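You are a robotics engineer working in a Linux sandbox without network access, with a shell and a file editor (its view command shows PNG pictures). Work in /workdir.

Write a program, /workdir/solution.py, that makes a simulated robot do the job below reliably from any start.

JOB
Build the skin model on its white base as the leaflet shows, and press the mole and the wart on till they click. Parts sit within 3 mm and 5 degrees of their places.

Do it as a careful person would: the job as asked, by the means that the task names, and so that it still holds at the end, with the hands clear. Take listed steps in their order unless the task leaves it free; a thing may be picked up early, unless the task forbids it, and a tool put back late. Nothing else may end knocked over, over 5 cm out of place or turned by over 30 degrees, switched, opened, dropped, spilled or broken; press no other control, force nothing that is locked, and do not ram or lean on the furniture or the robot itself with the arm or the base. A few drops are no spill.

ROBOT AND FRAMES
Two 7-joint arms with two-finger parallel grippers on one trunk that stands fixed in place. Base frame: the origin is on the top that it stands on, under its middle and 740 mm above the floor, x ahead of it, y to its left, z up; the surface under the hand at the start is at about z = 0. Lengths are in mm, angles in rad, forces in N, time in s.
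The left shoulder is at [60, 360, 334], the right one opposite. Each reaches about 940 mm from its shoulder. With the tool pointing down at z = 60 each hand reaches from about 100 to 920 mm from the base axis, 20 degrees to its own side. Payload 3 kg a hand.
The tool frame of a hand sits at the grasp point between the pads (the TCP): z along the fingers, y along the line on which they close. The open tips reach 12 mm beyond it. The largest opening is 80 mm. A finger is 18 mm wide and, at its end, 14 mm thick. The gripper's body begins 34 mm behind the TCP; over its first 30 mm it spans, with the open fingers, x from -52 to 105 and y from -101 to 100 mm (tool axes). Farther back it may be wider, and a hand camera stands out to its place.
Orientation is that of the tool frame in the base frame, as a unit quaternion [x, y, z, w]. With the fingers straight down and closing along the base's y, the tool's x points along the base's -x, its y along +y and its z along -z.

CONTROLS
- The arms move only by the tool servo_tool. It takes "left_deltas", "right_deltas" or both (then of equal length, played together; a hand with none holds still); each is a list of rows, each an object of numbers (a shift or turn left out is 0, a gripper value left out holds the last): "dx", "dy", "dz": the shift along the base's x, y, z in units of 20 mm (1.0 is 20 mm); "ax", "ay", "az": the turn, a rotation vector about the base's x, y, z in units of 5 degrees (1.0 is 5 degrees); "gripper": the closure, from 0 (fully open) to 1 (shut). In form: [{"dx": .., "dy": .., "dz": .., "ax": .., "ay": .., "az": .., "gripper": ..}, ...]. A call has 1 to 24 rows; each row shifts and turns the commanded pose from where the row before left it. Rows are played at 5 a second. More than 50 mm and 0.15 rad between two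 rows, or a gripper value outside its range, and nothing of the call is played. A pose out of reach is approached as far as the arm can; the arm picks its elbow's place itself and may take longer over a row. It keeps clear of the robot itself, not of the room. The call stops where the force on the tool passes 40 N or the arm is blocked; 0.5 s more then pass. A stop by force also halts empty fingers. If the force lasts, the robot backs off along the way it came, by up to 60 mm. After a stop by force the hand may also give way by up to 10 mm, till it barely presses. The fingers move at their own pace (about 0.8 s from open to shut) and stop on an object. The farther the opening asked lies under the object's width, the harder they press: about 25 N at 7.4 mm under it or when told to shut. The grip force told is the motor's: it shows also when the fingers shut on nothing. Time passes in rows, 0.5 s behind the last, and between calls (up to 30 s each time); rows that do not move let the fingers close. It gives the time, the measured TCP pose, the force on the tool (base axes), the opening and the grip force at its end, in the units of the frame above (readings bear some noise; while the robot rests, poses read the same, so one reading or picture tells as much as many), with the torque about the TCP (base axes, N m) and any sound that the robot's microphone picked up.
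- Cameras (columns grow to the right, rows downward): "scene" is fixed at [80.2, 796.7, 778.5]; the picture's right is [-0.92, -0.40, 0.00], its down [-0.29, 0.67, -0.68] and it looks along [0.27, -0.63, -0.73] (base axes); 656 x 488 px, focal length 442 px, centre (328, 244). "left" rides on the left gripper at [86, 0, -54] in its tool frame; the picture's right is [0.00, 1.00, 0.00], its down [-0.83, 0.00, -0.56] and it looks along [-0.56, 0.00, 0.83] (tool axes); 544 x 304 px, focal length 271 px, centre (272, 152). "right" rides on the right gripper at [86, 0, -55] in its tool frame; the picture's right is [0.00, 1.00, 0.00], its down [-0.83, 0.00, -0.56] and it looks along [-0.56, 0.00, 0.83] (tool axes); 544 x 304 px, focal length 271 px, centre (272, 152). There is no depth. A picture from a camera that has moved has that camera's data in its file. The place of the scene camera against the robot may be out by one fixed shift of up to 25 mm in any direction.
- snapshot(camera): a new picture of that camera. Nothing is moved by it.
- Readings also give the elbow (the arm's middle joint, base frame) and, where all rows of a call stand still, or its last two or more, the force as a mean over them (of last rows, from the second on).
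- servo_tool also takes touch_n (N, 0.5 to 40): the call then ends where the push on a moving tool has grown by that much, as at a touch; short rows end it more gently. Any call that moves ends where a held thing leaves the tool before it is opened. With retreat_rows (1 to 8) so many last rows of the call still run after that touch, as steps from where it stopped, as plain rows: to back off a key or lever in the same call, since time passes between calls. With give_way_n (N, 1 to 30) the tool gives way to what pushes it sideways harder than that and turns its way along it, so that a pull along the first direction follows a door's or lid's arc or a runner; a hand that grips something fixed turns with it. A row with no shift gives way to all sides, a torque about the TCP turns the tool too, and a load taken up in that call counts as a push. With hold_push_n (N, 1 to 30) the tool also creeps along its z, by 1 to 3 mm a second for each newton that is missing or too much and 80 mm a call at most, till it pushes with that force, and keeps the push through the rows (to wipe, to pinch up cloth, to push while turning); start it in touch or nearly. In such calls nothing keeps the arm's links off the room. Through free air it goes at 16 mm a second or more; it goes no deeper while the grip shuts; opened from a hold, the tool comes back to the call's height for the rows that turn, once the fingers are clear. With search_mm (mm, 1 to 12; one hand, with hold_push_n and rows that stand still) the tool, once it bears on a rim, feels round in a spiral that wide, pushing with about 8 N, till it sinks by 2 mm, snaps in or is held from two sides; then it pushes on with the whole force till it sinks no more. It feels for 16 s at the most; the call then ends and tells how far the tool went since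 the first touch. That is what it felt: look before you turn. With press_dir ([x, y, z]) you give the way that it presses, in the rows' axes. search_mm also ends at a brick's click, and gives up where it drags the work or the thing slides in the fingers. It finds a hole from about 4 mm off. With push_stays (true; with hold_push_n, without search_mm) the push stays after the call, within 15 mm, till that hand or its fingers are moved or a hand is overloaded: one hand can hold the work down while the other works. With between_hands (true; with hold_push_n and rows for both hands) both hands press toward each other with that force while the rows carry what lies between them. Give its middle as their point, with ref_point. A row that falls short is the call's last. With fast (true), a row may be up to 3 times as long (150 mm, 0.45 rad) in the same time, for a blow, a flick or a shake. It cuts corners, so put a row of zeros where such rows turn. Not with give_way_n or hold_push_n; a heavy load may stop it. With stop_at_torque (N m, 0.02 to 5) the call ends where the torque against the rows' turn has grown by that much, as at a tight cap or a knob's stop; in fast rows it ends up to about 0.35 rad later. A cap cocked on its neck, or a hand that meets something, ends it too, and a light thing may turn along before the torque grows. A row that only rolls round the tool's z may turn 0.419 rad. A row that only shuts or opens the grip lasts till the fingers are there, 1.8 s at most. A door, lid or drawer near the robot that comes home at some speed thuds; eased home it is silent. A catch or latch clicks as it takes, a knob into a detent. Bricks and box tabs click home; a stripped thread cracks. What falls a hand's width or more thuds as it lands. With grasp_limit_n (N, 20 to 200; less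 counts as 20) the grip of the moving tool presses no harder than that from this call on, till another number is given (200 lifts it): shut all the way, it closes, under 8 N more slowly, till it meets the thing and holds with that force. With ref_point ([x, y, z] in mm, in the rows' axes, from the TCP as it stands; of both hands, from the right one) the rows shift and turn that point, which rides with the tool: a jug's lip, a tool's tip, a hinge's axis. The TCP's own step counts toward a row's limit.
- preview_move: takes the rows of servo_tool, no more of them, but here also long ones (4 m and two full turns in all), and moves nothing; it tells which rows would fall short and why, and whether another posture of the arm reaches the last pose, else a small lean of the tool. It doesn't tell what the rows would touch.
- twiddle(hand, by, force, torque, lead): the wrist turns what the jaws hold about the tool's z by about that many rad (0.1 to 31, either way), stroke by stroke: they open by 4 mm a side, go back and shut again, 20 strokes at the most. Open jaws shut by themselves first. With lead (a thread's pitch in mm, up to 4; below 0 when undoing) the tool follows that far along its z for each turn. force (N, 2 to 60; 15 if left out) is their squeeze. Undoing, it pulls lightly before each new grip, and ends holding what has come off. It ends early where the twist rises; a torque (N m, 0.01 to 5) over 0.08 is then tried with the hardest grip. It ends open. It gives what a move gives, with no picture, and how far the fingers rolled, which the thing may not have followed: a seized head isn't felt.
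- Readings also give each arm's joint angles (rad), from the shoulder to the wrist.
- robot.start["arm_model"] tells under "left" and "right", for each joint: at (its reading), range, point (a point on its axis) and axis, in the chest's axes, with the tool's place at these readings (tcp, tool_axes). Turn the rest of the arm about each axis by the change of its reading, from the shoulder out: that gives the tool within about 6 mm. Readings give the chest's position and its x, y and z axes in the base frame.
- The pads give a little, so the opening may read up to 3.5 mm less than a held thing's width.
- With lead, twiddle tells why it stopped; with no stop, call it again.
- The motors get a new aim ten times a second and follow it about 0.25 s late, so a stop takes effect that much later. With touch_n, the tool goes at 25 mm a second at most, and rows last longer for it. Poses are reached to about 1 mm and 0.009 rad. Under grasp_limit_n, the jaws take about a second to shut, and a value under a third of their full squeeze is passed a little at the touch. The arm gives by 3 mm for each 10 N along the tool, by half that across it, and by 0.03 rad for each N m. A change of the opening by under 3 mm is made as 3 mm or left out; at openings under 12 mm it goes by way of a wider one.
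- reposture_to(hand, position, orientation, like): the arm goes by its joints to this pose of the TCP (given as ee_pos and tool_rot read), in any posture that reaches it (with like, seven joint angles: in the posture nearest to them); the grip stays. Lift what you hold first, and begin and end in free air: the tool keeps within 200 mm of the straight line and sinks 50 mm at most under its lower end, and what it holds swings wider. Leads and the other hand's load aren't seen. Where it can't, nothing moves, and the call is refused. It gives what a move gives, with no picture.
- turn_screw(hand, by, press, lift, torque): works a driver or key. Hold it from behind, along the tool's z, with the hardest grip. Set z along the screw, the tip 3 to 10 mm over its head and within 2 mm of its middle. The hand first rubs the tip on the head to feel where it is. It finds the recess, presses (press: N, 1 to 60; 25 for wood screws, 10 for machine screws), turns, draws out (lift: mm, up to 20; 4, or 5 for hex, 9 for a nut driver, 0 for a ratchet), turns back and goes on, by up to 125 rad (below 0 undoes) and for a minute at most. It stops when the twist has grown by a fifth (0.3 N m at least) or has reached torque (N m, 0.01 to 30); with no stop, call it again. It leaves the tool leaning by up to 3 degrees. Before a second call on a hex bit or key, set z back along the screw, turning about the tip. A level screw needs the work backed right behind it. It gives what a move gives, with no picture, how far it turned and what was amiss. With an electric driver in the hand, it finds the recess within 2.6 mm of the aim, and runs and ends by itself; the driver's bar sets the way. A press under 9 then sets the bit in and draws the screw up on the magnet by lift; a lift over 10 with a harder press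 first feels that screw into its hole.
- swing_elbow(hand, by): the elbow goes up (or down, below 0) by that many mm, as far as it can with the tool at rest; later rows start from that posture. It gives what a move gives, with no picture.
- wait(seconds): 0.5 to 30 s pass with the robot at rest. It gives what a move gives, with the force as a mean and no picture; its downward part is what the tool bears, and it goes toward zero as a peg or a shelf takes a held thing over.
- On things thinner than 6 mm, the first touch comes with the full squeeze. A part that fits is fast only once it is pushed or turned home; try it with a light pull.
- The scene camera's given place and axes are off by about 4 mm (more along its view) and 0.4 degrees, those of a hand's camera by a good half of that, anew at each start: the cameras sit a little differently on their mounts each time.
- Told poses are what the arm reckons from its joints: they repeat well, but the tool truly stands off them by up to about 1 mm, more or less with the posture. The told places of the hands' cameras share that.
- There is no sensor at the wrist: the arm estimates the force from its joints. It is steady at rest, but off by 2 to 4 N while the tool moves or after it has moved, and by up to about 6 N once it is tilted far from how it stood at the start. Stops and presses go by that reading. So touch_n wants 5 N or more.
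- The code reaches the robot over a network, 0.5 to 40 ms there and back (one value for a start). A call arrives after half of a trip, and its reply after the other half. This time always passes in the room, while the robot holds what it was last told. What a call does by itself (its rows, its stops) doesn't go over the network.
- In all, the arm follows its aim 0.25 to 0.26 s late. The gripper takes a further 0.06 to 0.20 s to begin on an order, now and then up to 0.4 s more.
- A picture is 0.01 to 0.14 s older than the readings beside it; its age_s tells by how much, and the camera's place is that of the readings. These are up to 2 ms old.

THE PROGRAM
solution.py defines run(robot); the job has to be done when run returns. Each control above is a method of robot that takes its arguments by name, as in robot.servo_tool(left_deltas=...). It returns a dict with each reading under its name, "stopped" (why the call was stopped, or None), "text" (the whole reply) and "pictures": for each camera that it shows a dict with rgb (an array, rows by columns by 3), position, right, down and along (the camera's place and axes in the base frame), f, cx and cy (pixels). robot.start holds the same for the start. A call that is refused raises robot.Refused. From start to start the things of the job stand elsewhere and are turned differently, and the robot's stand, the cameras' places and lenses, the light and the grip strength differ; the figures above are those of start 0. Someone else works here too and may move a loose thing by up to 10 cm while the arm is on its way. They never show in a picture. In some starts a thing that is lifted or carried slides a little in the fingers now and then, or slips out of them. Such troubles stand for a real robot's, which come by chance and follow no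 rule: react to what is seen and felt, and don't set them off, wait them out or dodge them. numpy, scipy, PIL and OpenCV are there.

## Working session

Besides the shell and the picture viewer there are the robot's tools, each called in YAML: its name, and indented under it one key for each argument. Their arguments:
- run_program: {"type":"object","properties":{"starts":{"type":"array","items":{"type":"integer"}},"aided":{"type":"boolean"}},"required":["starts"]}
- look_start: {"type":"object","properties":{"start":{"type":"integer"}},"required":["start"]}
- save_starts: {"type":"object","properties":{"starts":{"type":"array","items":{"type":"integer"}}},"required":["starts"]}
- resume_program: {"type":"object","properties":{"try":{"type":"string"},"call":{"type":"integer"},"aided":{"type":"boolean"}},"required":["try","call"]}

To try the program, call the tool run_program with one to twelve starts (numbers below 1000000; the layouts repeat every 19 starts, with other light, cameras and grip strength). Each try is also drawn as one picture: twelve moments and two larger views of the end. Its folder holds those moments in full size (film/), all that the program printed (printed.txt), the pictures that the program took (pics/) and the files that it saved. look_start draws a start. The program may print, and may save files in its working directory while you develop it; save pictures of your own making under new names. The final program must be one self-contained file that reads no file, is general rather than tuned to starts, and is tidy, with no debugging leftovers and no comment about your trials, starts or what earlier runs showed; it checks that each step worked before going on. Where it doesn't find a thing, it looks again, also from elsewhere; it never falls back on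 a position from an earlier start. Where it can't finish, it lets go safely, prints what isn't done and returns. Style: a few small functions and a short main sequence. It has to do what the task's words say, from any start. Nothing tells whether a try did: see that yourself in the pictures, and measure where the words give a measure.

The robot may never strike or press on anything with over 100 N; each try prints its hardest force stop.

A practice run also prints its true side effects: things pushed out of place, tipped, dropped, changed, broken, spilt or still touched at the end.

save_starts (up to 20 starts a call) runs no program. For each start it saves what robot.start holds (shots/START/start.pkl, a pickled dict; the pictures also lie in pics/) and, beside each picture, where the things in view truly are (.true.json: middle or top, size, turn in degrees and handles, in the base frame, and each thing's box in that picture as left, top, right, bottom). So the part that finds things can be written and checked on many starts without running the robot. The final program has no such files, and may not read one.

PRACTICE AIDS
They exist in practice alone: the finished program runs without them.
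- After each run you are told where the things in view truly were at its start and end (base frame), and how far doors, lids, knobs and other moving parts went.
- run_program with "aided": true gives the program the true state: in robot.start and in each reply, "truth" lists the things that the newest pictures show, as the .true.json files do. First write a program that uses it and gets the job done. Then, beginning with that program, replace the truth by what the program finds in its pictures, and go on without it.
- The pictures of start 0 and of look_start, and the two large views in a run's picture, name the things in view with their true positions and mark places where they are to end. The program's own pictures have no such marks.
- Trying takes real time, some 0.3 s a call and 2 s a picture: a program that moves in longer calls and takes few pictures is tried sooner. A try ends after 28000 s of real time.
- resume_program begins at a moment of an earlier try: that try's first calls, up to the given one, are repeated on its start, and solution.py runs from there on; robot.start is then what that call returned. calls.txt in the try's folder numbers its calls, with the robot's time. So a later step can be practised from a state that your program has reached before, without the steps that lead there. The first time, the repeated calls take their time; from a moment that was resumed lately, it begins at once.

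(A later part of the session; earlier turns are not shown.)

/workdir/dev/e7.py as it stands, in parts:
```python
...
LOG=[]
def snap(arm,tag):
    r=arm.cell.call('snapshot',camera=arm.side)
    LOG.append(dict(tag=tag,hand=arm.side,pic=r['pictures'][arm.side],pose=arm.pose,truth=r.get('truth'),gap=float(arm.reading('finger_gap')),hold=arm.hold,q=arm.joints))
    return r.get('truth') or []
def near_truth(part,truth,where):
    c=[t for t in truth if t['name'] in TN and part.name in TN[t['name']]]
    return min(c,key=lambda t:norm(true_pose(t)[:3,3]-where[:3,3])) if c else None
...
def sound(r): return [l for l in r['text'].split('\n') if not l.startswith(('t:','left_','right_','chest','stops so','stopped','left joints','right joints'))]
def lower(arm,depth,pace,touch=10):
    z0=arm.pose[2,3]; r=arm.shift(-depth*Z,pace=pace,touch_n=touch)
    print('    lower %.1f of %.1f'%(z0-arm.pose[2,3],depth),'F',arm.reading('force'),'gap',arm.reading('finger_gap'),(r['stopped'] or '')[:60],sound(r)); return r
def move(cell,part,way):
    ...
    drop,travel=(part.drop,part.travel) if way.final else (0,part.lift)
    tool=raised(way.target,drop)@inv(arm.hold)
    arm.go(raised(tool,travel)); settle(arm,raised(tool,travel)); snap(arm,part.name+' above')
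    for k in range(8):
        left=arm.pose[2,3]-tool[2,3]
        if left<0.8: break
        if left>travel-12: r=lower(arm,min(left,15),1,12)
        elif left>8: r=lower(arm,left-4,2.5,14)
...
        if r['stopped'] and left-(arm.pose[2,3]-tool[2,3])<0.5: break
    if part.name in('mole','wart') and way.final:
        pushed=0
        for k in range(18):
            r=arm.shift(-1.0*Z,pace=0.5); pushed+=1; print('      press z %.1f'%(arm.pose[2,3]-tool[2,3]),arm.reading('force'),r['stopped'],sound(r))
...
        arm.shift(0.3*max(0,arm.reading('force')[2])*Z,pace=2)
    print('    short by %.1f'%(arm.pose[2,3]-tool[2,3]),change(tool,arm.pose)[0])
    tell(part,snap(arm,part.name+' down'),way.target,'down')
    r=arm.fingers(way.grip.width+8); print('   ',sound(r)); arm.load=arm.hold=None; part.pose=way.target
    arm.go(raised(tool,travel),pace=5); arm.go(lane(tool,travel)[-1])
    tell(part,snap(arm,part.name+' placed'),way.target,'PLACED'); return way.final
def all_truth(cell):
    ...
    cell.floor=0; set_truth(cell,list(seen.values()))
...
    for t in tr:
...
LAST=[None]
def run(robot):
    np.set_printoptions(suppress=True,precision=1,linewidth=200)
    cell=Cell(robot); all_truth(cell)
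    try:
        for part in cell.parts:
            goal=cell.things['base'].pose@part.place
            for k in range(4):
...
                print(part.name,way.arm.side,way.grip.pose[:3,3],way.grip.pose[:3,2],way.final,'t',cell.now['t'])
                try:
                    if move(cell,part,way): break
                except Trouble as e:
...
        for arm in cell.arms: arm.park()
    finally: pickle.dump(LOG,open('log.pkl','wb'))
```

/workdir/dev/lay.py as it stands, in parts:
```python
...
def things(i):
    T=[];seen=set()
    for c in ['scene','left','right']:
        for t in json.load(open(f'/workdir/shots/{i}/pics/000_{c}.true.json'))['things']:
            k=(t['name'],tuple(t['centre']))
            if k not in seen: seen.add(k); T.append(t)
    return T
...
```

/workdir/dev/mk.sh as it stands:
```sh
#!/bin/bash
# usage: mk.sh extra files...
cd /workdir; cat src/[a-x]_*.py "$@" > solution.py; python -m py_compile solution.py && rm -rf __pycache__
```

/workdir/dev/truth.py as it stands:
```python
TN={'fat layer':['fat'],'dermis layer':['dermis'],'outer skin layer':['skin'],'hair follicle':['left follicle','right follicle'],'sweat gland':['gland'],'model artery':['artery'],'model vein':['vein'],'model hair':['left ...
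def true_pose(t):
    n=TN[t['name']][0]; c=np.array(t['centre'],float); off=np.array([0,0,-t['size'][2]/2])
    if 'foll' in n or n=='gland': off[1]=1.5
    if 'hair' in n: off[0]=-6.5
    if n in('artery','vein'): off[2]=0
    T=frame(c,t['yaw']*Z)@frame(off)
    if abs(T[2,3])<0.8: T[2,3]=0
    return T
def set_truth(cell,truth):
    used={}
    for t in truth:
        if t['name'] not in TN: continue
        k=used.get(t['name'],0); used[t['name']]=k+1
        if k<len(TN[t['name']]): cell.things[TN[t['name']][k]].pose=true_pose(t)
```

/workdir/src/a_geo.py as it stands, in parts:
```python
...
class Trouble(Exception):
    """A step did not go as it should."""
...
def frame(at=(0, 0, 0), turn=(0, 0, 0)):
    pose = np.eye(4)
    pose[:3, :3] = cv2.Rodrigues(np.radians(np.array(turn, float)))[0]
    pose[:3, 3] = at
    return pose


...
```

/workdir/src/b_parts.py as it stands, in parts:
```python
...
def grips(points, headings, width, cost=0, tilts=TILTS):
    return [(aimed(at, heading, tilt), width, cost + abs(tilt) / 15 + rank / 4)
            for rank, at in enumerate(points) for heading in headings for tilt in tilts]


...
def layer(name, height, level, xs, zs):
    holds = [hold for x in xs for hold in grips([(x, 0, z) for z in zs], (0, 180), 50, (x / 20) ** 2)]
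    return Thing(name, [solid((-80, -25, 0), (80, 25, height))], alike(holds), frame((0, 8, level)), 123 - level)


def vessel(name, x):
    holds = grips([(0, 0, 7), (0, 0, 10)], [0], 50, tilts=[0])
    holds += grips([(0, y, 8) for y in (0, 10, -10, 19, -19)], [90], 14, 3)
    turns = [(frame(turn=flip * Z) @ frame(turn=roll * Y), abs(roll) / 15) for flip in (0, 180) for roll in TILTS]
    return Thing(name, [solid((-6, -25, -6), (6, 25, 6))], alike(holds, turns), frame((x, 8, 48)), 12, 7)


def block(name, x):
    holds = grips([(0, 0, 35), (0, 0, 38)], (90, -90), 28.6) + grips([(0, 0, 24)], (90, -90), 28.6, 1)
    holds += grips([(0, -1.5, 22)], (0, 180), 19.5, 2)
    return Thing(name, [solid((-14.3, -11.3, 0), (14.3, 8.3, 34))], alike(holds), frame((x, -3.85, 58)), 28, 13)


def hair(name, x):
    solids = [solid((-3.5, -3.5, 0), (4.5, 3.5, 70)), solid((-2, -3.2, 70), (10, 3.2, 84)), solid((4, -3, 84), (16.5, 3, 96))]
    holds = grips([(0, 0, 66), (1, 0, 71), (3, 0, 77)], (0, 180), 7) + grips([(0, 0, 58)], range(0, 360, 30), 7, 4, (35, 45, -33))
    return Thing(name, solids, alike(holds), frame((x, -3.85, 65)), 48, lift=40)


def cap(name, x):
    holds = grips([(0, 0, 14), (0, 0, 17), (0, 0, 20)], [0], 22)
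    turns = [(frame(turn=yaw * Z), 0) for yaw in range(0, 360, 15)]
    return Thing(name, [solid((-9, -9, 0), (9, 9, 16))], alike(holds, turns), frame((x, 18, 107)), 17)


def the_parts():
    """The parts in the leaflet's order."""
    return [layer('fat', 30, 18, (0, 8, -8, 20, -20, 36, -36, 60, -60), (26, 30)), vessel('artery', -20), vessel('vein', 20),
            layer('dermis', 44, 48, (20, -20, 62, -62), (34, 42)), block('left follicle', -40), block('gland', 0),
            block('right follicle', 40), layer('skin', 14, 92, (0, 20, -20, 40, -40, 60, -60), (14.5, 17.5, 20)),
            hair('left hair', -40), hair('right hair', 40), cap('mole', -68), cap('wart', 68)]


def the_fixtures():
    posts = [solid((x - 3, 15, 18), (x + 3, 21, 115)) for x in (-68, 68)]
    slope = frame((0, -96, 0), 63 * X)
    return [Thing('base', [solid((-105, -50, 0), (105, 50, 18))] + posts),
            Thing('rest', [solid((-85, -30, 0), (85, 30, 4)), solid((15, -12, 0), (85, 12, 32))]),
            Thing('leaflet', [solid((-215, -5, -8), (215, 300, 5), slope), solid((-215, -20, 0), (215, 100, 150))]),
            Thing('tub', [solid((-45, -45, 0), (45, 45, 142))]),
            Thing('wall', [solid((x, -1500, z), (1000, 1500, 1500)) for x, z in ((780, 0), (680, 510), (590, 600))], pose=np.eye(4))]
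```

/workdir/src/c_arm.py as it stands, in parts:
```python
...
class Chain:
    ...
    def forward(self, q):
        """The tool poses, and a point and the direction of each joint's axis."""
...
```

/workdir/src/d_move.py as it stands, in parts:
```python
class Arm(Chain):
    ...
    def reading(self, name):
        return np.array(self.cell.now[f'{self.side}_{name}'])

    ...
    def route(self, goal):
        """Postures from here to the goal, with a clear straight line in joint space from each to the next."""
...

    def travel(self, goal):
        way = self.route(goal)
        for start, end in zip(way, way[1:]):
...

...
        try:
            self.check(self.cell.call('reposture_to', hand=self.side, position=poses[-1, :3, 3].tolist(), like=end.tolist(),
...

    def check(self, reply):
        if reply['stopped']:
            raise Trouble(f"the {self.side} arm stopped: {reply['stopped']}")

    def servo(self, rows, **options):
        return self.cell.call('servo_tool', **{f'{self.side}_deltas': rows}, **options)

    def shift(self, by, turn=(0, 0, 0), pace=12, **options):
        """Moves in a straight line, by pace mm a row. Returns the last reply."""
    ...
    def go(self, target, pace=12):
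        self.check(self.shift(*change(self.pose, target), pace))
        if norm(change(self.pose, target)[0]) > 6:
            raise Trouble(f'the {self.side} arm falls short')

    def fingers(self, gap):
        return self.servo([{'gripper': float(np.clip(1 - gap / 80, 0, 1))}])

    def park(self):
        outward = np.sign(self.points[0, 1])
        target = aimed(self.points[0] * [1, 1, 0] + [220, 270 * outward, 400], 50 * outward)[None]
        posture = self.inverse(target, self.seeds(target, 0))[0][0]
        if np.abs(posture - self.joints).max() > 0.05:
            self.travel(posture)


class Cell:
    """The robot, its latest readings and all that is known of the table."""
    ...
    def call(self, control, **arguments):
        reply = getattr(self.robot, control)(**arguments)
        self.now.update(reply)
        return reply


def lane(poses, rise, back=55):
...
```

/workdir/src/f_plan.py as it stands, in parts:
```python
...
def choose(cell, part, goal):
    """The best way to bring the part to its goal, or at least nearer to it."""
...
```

```bash
cd /workdir; for d in runs/013*; do echo == $d; grep -E "^[a-z].* t [0-9]|PLACED|TROUBLE|carried|lifted off|gap .* of|stopped|moved" $d/printed.txt | cut -c1-110 | awk '/^[a-z].* t [0-9]/{printf "\n%s", $0; next} {gsub(/  +/," "); printf " |%s", $0}' | cut -c1-420; done
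```

```text
== runs/013_start12

fat right [ 8.  0. 26.] [ 0.  0. -1.] True t 32.5 | gap 49.8 of 50 grip 25.8 F [ 0.8 -0.2 -1.7] | lifted off [-0.3 -0.3 -0.5] yaw -0.0 tilt 0 z [79.0, 110.0] | carried off [ 0.1 -0.6 -0.1] yaw -0.2 tilt 0 z [178.0, 208.0] | lower 0.0 of 3.3 F [ 1.2 -0.3 -3. ] gap 49.8 stopped in row 5 (right hand): the force on the tool changed  | PLACED off [0. 1. 2.] yaw 0.0 tilt 0 z [18.0, 48.0]
artery right [0. 0. 7.] [ 0.  0. -1.] True t 80.1 | gap 49.2 of 50 grip 25.9 F [ 0.4 -0.2 -0.8] | lifted off [-0.4 0.7 -0.5] yaw -0.6 tilt 10 z [90.0, 107.0] | carried off [0.2 0.1 0.1] yaw -0.1 tilt 9 z [111.0, 127.0] | PLACED off [-1. 1. 2.] yaw 1.0 tilt 9 z [40.0, 56.0]
vein right [-1.5  0.   6.8] [ 0.2  0.  -1. ] True t 110.5 | gap 49.2 of 50 grip 25.5 F [ 1.5 -0.3 -1. ] | lifted off [-0. -0.4 0.3] yaw -0.6 tilt 9 z [90.0, 106.0] | carried off [-0.3 -0.2 -0.2] yaw -0.5 tilt 3 z [111.0, 126.0] | PLACED off [-1. 1. 2.] yaw 0.0 tilt 9 z [40.0, 56.0]
dermis right [-20.   0.  42.] [ 0.2 -0.  -1. ] True t 141.9 | gap 49.8 of 50 grip 25.7 F [-0.3 -2.7 6.5] | lifted off [ 0.7 -0.2 -0.5] yaw -0.1 tilt 0 z [79.0, 124.0] | carried off [ 0. 1.2 -2. ] yaw -0.1 tilt 2 z [172.0, 222.0] | lower 0.0 of 4.2 F [ 0.5 0.1 -0.6] gap 49.8 stopped in row 7 (right hand): the force on the tool changed  | PLACED off [0. 0. 2.] yaw 0.0 tilt 0 z [48.0, 92.0]
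left follicle right [ 0.  0. 38.] [ 0.  0. -1.] True t 182.6 | gap 28.4 of 28.6 grip 25.5 F [-0.3 0.4 -0.9] | lifted off [-0.3 -0.5 -0.1] yaw -0.0 tilt 1 z [79.0, 113.0] | carried off [-0.3 0.1 0.6] yaw 0.1 tilt 0 z [152.0, 186.0] | PLACED off [0.4 0. 2. ] yaw 0.0 tilt 0 z [58.0, 92.0]
gland right [ 0.  0. 38.] [ 0.  0. -1.] True t 213.8 | gap 28.0 of 28.6 grip 26.0 F [ 0.4 0.3 -0.7] | lifted off [ 0.8 -0.5 0.1] yaw 0.0 tilt 0 z [80.0, 114.0] | carried off [-1. 0.1 -0.1] yaw 0.2 tilt 0 z [152.0, 186.0] | PLACED off [ 0.3 -0. 2. ] yaw -1.0 tilt 0 z [58.0, 92.0]
right follicle right [ 0.  0. 38.] [ 0.  0. -1.] True t 246.8 | gap 28.4 of 28.6 grip 26.0 F [ 2. 1.1 -1.3] | lifted off [-0.1 0.1 -0.4] yaw 0.0 tilt 0 z [79.0, 114.0] | carried off [ 0. -0.7 -0.1] yaw 0.6 tilt 0 z [152.0, 186.0] | PLACED off [-0.6 -1. 2. ] yaw 0.0 tilt 0 z [58.0, 92.0]
skin left [ 0.  0. 20.] [ 0.  0. -1.] False t 282.0 | gap 49.2 of 50 grip 25.8 F [0.2 3. 1.1] | lifted off [0.3 1. 0.2] yaw 0.0 tilt 0 z [80.0, 94.0] | carried off [ 0.9 0.2 -0.5] yaw 0.1 tilt 0 z [80.0, 94.0] | PLACED off [0. 0. 0.] yaw 0.0 tilt 0 z [0.0, 14.0]
skin left [ 0.  0. 20.] [ 0.  0. -1.] True t 324.2 | gap 49.4 of 50 grip 26.0 F [-0.8 2.4 1.1] | lifted off [ 0.2 0.2 -0.2] yaw -0.0 tilt 0 z [79.0, 94.0] | carried off [ 0.2 0.5 -0.2] yaw 0.2 tilt 0 z [178.0, 193.0] | lower 2.6 of 5.4 F [-0.4 1.8 -1.2] gap 49.4 stopped in row 8 (left hand): the force on the tool changed  | lower 0.0 of 2.8 F [-0.2 1.3 -1. ] gap 49.4 stopped in row 4 (left hand): the force on the too
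left hair left [ 3.  0. 77.] [-0.2  0.  -1. ] True t 364.2 | gap 5.4 of 7 grip 25.8 F [-0.5 3. 1.2] | lifted off [ 1.1 0.1 -0.1] yaw 0.8 tilt 2 z [102.0, 199.0] | carried off [ 0.3 -0.2 0.3] yaw 1.0 tilt 2 z [165.0, 262.0] | PLACED off [-0.3 -1.5 0. ] yaw 1.0 tilt 4 z [65.0, 162.0]
right hair left [ 1.  0. 71.] [ 0.  0. -1.] True t 402.2 | gap 6.2 of 7 grip 26.5 F [0.1 2. 0.9] | lifted off [0. 0.1 0.1] yaw -2.0 tilt 2 z [102.0, 200.0] | carried off [ 0.5 -0.5 -0.1] yaw -2.0 tilt 2 z [167.0, 264.0] | PLACED off [ 0.1 -1.5 0. ] yaw -2.0 tilt 4 z [65.0, 162.0]
mole left [ 0.  0. 20.] [ 0.1  0.4 -0.9] True t 438.4 | gap 20.4 of 22 grip 25.5 F [-0.5 2. 2.5] | lifted off [-0.4 0.2 -0.1] yaw -0.6 tilt 0 z [76.0, 92.0] | carried off [ 0.4 0.4 -0.2] yaw -0.0 tilt 0 z [175.0, 191.0] | lower 2.0 of 6.9 F [-0.9 2.6 3.1] gap 20.4 stopped in row 8 (left hand): the force on the tool changed  | lower 0.0 of 4.9 F [-0.5 1.8 2.6] gap 20.4 stopped in row 6 (left hand): the force on the to
wart left [ 0.  0. 20.] [ 0.2 -0.1 -1. ] True t 483.1 | gap 20.4 of 22 grip 25.8 F [-0.5 0.9 1.3] | lifted off [ 0.4 -0.3 0.2] yaw -0.1 tilt 0 z [80.0, 96.0] | carried off [ 0. -0.1 -0.3] yaw -0.2 tilt 0 z [179.0, 195.0] | lower 1.1 of 6.2 F [0.6 0.4 1.5] gap 20.4 stopped in row 8 (left hand): the force on the tool changed [] | lower 0.0 of 5.1 F [1.2 1.4 2.2] gap 20.4 stopped in row 8 (left hand): the force on the t
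== runs/013_start24

fat right [ 8.  0. 26.] [ 0.  0. -1.] True t 34.2
fat right [ 8.  0. 26.] [ 0.  0. -1.] True t 51.1 | gap 49.9 of 50 grip 35.5 F [ 1.8 -0.3 1.7] | lifted off [-1.1 -0.1 -0.1] yaw -0.0 tilt 0 z [80.0, 112.0] | carried off [-0.2 0.7 -0.1] yaw 0.0 tilt 0 z [179.0, 209.0] | lower 0.0 of 3.4 F [ 0.4 0.9 -2.2] gap 49.9 stopped in row 5 (right hand): the force on the tool changed  | PLACED off [0. 1. 2.] yaw 0.0 tilt 0 z [18.0, 48.0]
artery right [0. 0. 7.] [ 0.  0. -1.] True t 92.7 | gap 49.1 of 50 grip 35.0 F [ 0.3 -0.2 0.4] | lifted off [ 0.4 0.2 -0.1] yaw -0.5 tilt 9 z [92.0, 108.0] | carried off [ 0.5 -0.2 -0.1] yaw -0.4 tilt 21 z [110.0, 128.0] | lower 9.6 of 12.3 F [0.5 0. 2. ] gap 49.1 stopped in row 13 (right hand): the force on the tool change [] | PLACED off [1. 1. 2.] yaw 0.0 tilt 27 z [38.0, 57.0]
vein right [-4.1  0.   9.1] [ 0.4 -0.  -0.9] True t 127.7 | gap 49.1 of 50 grip 34.6 F [ 1.8 -1.4 2.2] | lifted off [ 0.5 0.2 -0.3] yaw 0.1 tilt 9 z [86.0, 103.0] | carried off [-0.2 -0.3 -0.1] yaw 0.2 tilt 15 z [110.0, 127.0] | PLACED off [0. 1. 2.] yaw 0.0 tilt 9 z [40.0, 56.0]
dermis right [-20.   0.  34.] [ 0.  0. -1.] True t 157.8 | gap 49.9 of 50 grip 35.1 F [1.7 1. 0.6] | lifted off [ 0.5 -0.2 -0.1] yaw -0.0 tilt 0 z [79.0, 124.0] | carried off [-0.3 0.5 0.8] yaw 0.4 tilt 0 z [177.0, 222.0] | lower 0.1 of 2.7 F [0. 0. 0.3] gap 49.9 stopped in row 4 (right hand): the force on the tool changed [] | PLACED off [1. 1. 2.] yaw 0.0 tilt 0 z [48.0, 92.0]
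left follicle right [ 0.  0. 38.] [ 0.  0. -1.] True t 202.7 | gap 28.5 of 28.6 grip 34.9 F [ 1.3 -0.4 0.3] | lifted off [-0.1 -0.3 0.6] yaw -0.2 tilt 1 z [80.0, 115.0] | carried off [0.1 0.5 0.2] yaw -0.0 tilt 0 z [153.0, 187.0] | PLACED off [0.4 0. 2. ] yaw 0.0 tilt 0 z [58.0, 92.0]
gland right [ 0.  0. 38.] [ 0.  0. -1.] True t 234.8 | gap 28.1 of 28.6 grip 34.5 F [0.2 0.3 2.2] | lifted off [ 0.6 0.2 -0.3] yaw -0.0 tilt 0 z [79.0, 113.0] | carried off [ 0.4 -0.3 -0.1] yaw 0.2 tilt 0 z [151.0, 185.0] | PLACED off [0.4 0. 2. ] yaw 0.0 tilt 0 z [58.0, 92.0]
right follicle right [ 0.  0. 38.] [ 0.  0. -1.] True t 272.6 | gap 28.5 of 28.6 grip 35.1 F [0.2 0.2 0.9] | lifted off [0. 0.9 0.5] yaw -0.0 tilt 0 z [80.0, 114.0] | carried off [0.2 0. 0.4] yaw 0.2 tilt 0 z [152.0, 186.0] | PLACED off [0.4 1. 2. ] yaw 0.0 tilt 0 z [58.0, 92.0]
skin right [ 0.  0. 20.] [ 0.  0. -1.] True t 307.5 | gap 49.1 of 50 grip 35.0 F [ 0.1 -0.9 0.6] | lifted off [0. 0.2 0.2] yaw -0.0 tilt 0 z [79.0, 94.0] | carried off [ 0.4 -0.2 -0. ] yaw -0.6 tilt 0 z [178.0, 192.0] | lower 0.0 of 3.0 F [ 0.3 -0.5 3.1] gap 49.1 stopped in row 5 (right hand): the force on the tool passed  | PLACED off [1. 1. 2.] yaw 0.0 tilt 0 z [92.0, 106.0]
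left hair right [ 1.  0. 71.] [ 0.  0. -1.] True t 350.6 | gap 6.2 of 7 grip 34.9 F [-0.3 0.3 1.4] | lifted off [-0.1 0.2 0.1] yaw 0.0 tilt 2 z [102.0, 199.0] | carried off [0.2 0.2 0.1] yaw -0.1 tilt 1 z [166.0, 262.0] | PLACED off [ 0.9 -0.5 0. ] yaw 0.0 tilt 3 z [65.0, 162.0]
right hair right [ 1.  0. 71.] [ 0.  0. -1.] True t 388.9 | gap 6.2 of 7 grip 34.7 F [ 0.2 -0.7 0.6] | lifted off [ 0.4 -0.3 -0. ] yaw -2.0 tilt 2 z [103.0, 200.0] | carried off [-0.2 -0.1 -0. ] yaw -2.0 tilt 2 z [166.0, 264.0] | PLACED off [ 1.1 -0.5 0. ] yaw -2.0 tilt 3 z [65.0, 162.0]
mole right [ 0.  0. 20.] [ 0.  0. -1.] True t 428.1 | gap 20.3 of 22 grip 35.3 F [-0.1 -0.3 1.5] | lifted off [-0.2 -0.2 -0.1] yaw -0.6 tilt 1 z [81.0, 97.0] | carried off [-0.2 -0.3 0.5] yaw 0.2 tilt 0 z [180.0, 196.0] |['stopped', 'text', 't', 'left_ee_pos', 'left_tool_rot', 'left_force', 'left_torque', 'left_finger_gap', 'left | PLACED off [0. 0. 3.] yaw 2.0 tilt 0 z [107.0, 123.0]
wart right [ 0.  0. 20.] [-0.1 -0.1 -1. ] True t 473.5 | gap 20.7 of 22 grip 34.8 F [1. 0.5 1.5] | lifted off [-0.2 -0.3 -0.1] yaw -0.6 tilt 1 z [79.0, 95.0] | carried off [-0.1 0. -0.1] yaw 0.1 tilt 0 z [178.0, 194.0] | lower 1.4 of 6.0 F [-0.4 -0.6 2.3] gap 20.7 stopped in row 9 (right hand): the force on the tool changed  | lower 0.0 of 4.6 F [ 0. -0.3 1.9] gap 20.7 stopped in row 5 (right hand): the force on the 
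== runs/013_start3

fat right [ 8.  0. 26.] [ 0.  0. -1.] True t 33.5 |TROUBLE reposture_to was refused: it found no way there; nothing moved
== runs/013_start8

fat right [ 8.  0. 26.] [ 0.  0. -1.] True t 34.3 | gap 49.8 of 50 grip 44.0 F [ 0.2 -0.7 2. ] | lifted off [-0.4 -0.5 0.5] yaw -0.6 tilt 1 z [79.0, 110.0] | carried off [-0.3 -0.6 0. ] yaw -0.4 tilt 0 z [178.0, 208.0] | lower 3.7 of 6.9 F [ 1.3 0. -3.1] gap 49.8 stopped in row 10 (right hand): the force on the tool change  | lower 0.1 of 3.0 F [-0.5 0.2 -1.6] gap 49.8 stopped in row 4 (right hand): the force on the 
artery right [-2.8  0.   6.4] [ 0.4 -0.  -0.9] True t 86.8 | gap 49.0 of 50 grip 43.2 F [ 0.8 -0.3 1.7] | lifted off [ 0.4 0.4 -0. ] yaw 0.4 tilt 9 z [87.0, 103.0] | carried off [ 0.3 -0.4 0. ] yaw 0.4 tilt 27 z [109.0, 128.0] | lower 11.7 of 13.0 F [ 1.2 -0.8 2.8] gap 49.0 stopped in row 13 (right hand): the force on the tool chang | PLACED off [-1. 0. 2.] yaw -1.0 tilt 27 z [38.0, 57.0]
vein right [-4.   0.   5.7] [ 0.6 -0.  -0.8] True t 121.9 | gap 49.0 of 50 grip 43.3 F [ 0. -0.9 2. ] | lifted off [-0.4 -0.1 -0.5] yaw -0.6 tilt 9 z [82.0, 98.0] | carried off [ 0.1 0.5 -0.7] yaw -0.4 tilt 26 z [111.0, 130.0] | PLACED off [0. 0. 2.] yaw 0.0 tilt 35 z [38.0, 58.0]
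dermis right [-20.   0.  34.] [ 0.  0. -1.] True t 151.9 | gap 50.0 of 50 grip 43.4 F [ 0.4 -1. 1.5] | lifted off [ 0.2 0.5 -0. ] yaw 0.0 tilt 0 z [80.0, 125.0] | carried off [ 0.2 0.3 -0. ] yaw 0.1 tilt 0 z [177.0, 221.0] | lower 0.8 of 3.7 F [ 2.3 0.8 -1.6] gap 50.0 stopped in row 6 (right hand): the force on the tool changed  | lower 0.0 of 2.9 F [ 2.6 0.6 -1.7] gap 50.0 stopped in row 5 (right hand): the force on
left follicle right [ 0.  0. 38.] [ 0.  0. -1.] True t 197.4 | gap 28.2 of 28.6 grip 43.8 F [2.4 0.4 0.6] | lifted off [ 0.3 0.2 -0.3] yaw 0.0 tilt 0 z [79.0, 113.0] | carried off [-0.3 -0.1 0. ] yaw 0.1 tilt 0 z [151.0, 185.0] | PLACED off [0.3 1. 2. ] yaw -1.0 tilt 0 z [58.0, 92.0]
gland right [ 0.  0. 38.] [ 0.  0. -1.] True t 240.1 | gap 27.8 of 28.6 grip 44.6 F [0.3 1.4 0. ] | lifted off [ 0.1 0.2 -0.3] yaw -0.0 tilt 0 z [80.0, 114.0] | carried off [-0.9 0.2 0.3] yaw -0.1 tilt 0 z [152.0, 186.0] | PLACED off [-0.6 0. 2. ] yaw 0.0 tilt 0 z [58.0, 92.0]
right follicle right [ 0.  0. 38.] [ 0.  0. -1.] True t 276.7 | gap 28.2 of 28.6 grip 43.8 F [1.4 1.4 0.6] | lifted off [-1.6 -0.8 -0.1] yaw 0.1 tilt 1 z [80.0, 114.0] | carried off [ 1.1 0.5 -0. ] yaw -0.3 tilt 0 z [151.0, 185.0] | PLACED off [0.4 0. 2. ] yaw 0.0 tilt 0 z [58.0, 92.0]
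skin right [ 0.  0. 20.] [ 0.  0. -1.] True t 315.2 | gap 49.1 of 50 grip 43.4 F [2.1 0.8 1.6] | lifted off [-0.8 -0.3 0.4] yaw 0.0 tilt 0 z [79.0, 94.0] | carried off [-0. -0.1 0.2] yaw 0.0 tilt 0 z [177.0, 192.0] | lower 0.0 of 3.0 F [1.1 0.1 1. ] gap 49.1 stopped in row 5 (right hand): the force on the tool changed [] | PLACED off [0. 1. 2.] yaw 0.0 tilt 0 z [92.0, 106.0]
left hair right [ 1.  0. 71.] [ 0.  0. -1.] True t 356.3 | gap 6.3 of 7 grip 43.9 F [ 1.6 -0.5 1.4] | lifted off [ 0.7 -0.2 0.1] yaw -0.5 tilt 2 z [101.0, 198.0] | carried off [-0.4 -0.6 0.1] yaw -0.1 tilt 2 z [166.0, 262.0] | PLACED off [-0.1 -0.5 0. ] yaw 0.0 tilt 2 z [65.0, 162.0]
right hair right [ 1.  0. 71.] [ 0.  0. -1.] True t 394.4 | gap 6.3 of 7 grip 44.0 F [ 0.8 -0.2 0.3] | lifted off [-0.2 0.3 0.1] yaw 0.2 tilt 1 z [102.0, 199.0] | carried off [0.5 0.6 0.1] yaw -0.2 tilt 1 z [166.0, 263.0] | PLACED off [-0. -0.5 0. ] yaw -1.0 tilt 3 z [65.0, 162.0]
mole left [ 0.  0. 20.] [ 0.1  0.1 -1. ] True t 433.9 | gap 20.7 of 22 grip 43.9 F [0.5 0.7 1.1] | lifted off [ 0.3 -0.3 0.3] yaw 0.0 tilt 0 z [79.0, 95.0] | carried off [-0.1 0.6 -0.1] yaw 0.0 tilt 0 z [178.0, 194.0] | lower 2.2 of 6.7 F [ 0.7 -0.7 3.5] gap 20.7 stopped in row 10 (left hand): the force on the tool changed  | lower 0.0 of 4.5 F [ 0. -0.4 3.1] gap 20.7 stopped in row 7 (left hand): the force on the to
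wart left [ 0.  0. 20.] [-0.2  0.3 -0.9] True t 486.9 | gap 20.1 of 22 grip 43.9 F [ 1.1 -0.8 1.2] | lifted off [0.3 0.3 0.1] yaw -0.1 tilt 0 z [76.0, 92.0] | carried off [0.2 0.3 0.3] yaw 0.1 tilt 0 z [174.0, 191.0] | lower 2.0 of 6.8 F [0. 2.5 0.7] gap 20.1 stopped in row 10 (left hand): the force on the tool changed [] | lower 0.0 of 4.8 F [0.3 2.6 1. ] gap 20.1 stopped in row 7 (left hand): the force on the tool 
```

```bash
cd /workdir; python - <<'E'
s=open('src/b_parts.py').read()
s=s.replace("layer('fat', 30, 16,","layer('fat', 30, 18,").replace("layer('dermis', 44, 46,","layer('dermis', 44, 48,").replace("layer('skin', 14, 90,","layer('skin', 14, 92,")
s=s.replace("frame((x, 8, 46)), 12, 7)","frame((x, 8, 48)), 12, 7)").replace("frame((x, -3.85, 56)), 28, 13)","frame((x, -3.85, 58)), 28, 13)").replace("frame((x, -3.85, 66)), 46","frame((x, -3.85, 65)), 48").replace("frame((x, 18, 104)), 20)","frame((x, 18, 107)), 17)")
s=s.replace("(105, 50, 16))","(105, 50, 18))").replace("(x - 3, 15, 16)","(x - 3, 15, 18)")
s=s.replace("grips([(0, 0, 56)], range","grips([(0, 0, 58)], range")
open('src/b_parts.py','w').write(s)
s=open('src/d_move.py').read()
a=s.index("    def travel("); b=s.index("    def check(")
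s=s[:a]+'''    def travel(self, goal):
        way = self.route(goal)
        for start, end in zip(way, way[1:]):
            stops = np.linspace(start, end, 2 + int(np.abs(end - start)[:6].max() / 0.7))
            for here, there in zip(stops, stops[1:]):
                self.swing(here, there)

    def swing(self, start, end):
        """Goes by the joints, or along the same tool poses where the robot refuses that."""
        poses = self.forward(np.linspace(start, end, 24))[0]
        try:
            self.check(self.call('reposture_to', hand=self.side, position=poses[-1, :3, 3].tolist(), like=end.tolist(),
                                 orientation=Rotation.from_matrix(poses[-1, :3, :3]).as_quat().tolist()))
        except self.cell.robot.Refused:
            print('    (refused)')
            for pose in poses[[5, 11, 17, 23]]:
                self.go(pose, 25)

'''+s[b:]
s=s.replace("self.check(self.call('reposture_to'","self.check(self.cell.call('reposture_to'")
s=s.replace('''        try:
            reply = getattr(self.robot, control)(**arguments)
        except self.robot.Refused as refusal:
            raise Trouble(f'{control} was refused: {refusal}')
''','''        reply = getattr(self.robot, control)(**arguments)
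''')
open('src/d_move.py','w').write(s)
s=open('dev/e7.py').read()
a=s.index("def run(robot)")
s=s[:a]+'''def refind(cell,arm,part):
    if arm.load and arm.reading('finger_gap')>2: print('   still holding'); arm.fingers(60)
    arm.load=arm.hold=None; arm.servo([{}]*8)
    arm.shift(40*Z); tr=snap(arm,part.name+' trouble'); 
    for a in cell.arms: a.park()
    tr=tr+cell.call('snapshot',camera='scene')['truth']+snap(arm,'parked')
    for t in tr:
        if t['name'] in TN and part.name in TN[t['name']]: print('   NOW',{k:v for k,v in t.items() if k!='name'})
    t=near_truth(part,tr,LAST[0]); part.pose=true_pose(t) if t and (t['tilt']<5 or part.name in('artery','vein')) else None
LAST=[None]
def run(robot):
    np.set_printoptions(suppress=True,precision=1,linewidth=200)
    cell=Cell(robot); all_truth(cell)
    try:
        for part in cell.parts:
            goal=cell.things['base'].pose@part.place
            for k in range(4):
                if part.pose is None: print('LOST',part.name); break
                try: way=choose(cell,part,goal)
                except Trouble as e: print('TROUBLE',e); break
                if 'hair' in part.name and not way.final: print('TROUBLE hair relay'); break
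                print(part.name,way.arm.side,way.grip.pose[:3,3],way.grip.pose[:3,2],way.final,'t',cell.now['t'])
                try:
                    if move(cell,part,way): break
                except Trouble as e:
                    print('TROUBLE',e,'|',sound(cell.now),way.arm.pose[:3,3],way.arm.reading('finger_gap')); LAST[0]=way.arm.pose; refind(cell,way.arm,part)
        for arm in cell.arms: arm.park()
    finally: pickle.dump(LOG,open('log.pkl','wb'))
'''
s=s.replace("if sound(r) or arm.reading('force')[2]>34 or r['stopped']: print(r['text']); print([k for k in r]); break","if sound(r) or arm.reading('force')[2]>34 or r['stopped']: break")
s=s.replace("else: r=lower(arm,left+(0 if drop else 1),0.7,12)","else: r=lower(arm,left+(0 if drop else 1),0.5,12)")
open('dev/e7.py','w').write(s)
E
dev/mk.sh dev/truth.py dev/e7.py
cat > dev/sum7.sh <<'E'
for d in "$@"; do echo; echo == $d; python - $d <<'P'
import sys,re
for l in open(sys.argv[1]+'/printed.txt'):
    l=l.rstrip()
    if re.match(r'^[a-z].* t [0-9]',l): cur=re.sub(r'\s+',' ',l); shown=False; continue
    bad=False
    m=re.search(r'(lifted|carried|PLACED|down|gripped|over|before) off \[([^\]]*)\] yaw (\S+) tilt (\d+)',l)
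    if m:
        v=[float(x) for x in m.group(2).split()]
        if m.group(1)=='down': v[2]=0
        bad=max(map(abs,v))>1.9 or (abs(float(m.group(3)))>2.5 and not cur.startswith(('mole','wart'))) or (int(m.group(4))>(4 if 'hair' in cur else 2) and not cur.startswith(('artery','vein')))
    if re.search('TROUBLE|LOST|NOW|refused|passed|thud|not in view|Traceback|holding',l): bad=True
    if bad:
        if not shown: print(cur); shown=True
        print('     ',re.sub(r'\s+',' ',l)[:230])
P
echo snaps $(grep -c "heard: snap" $d/printed.txt); done
E
chmod +x dev/sum7.sh
```

```text
(no output)
```

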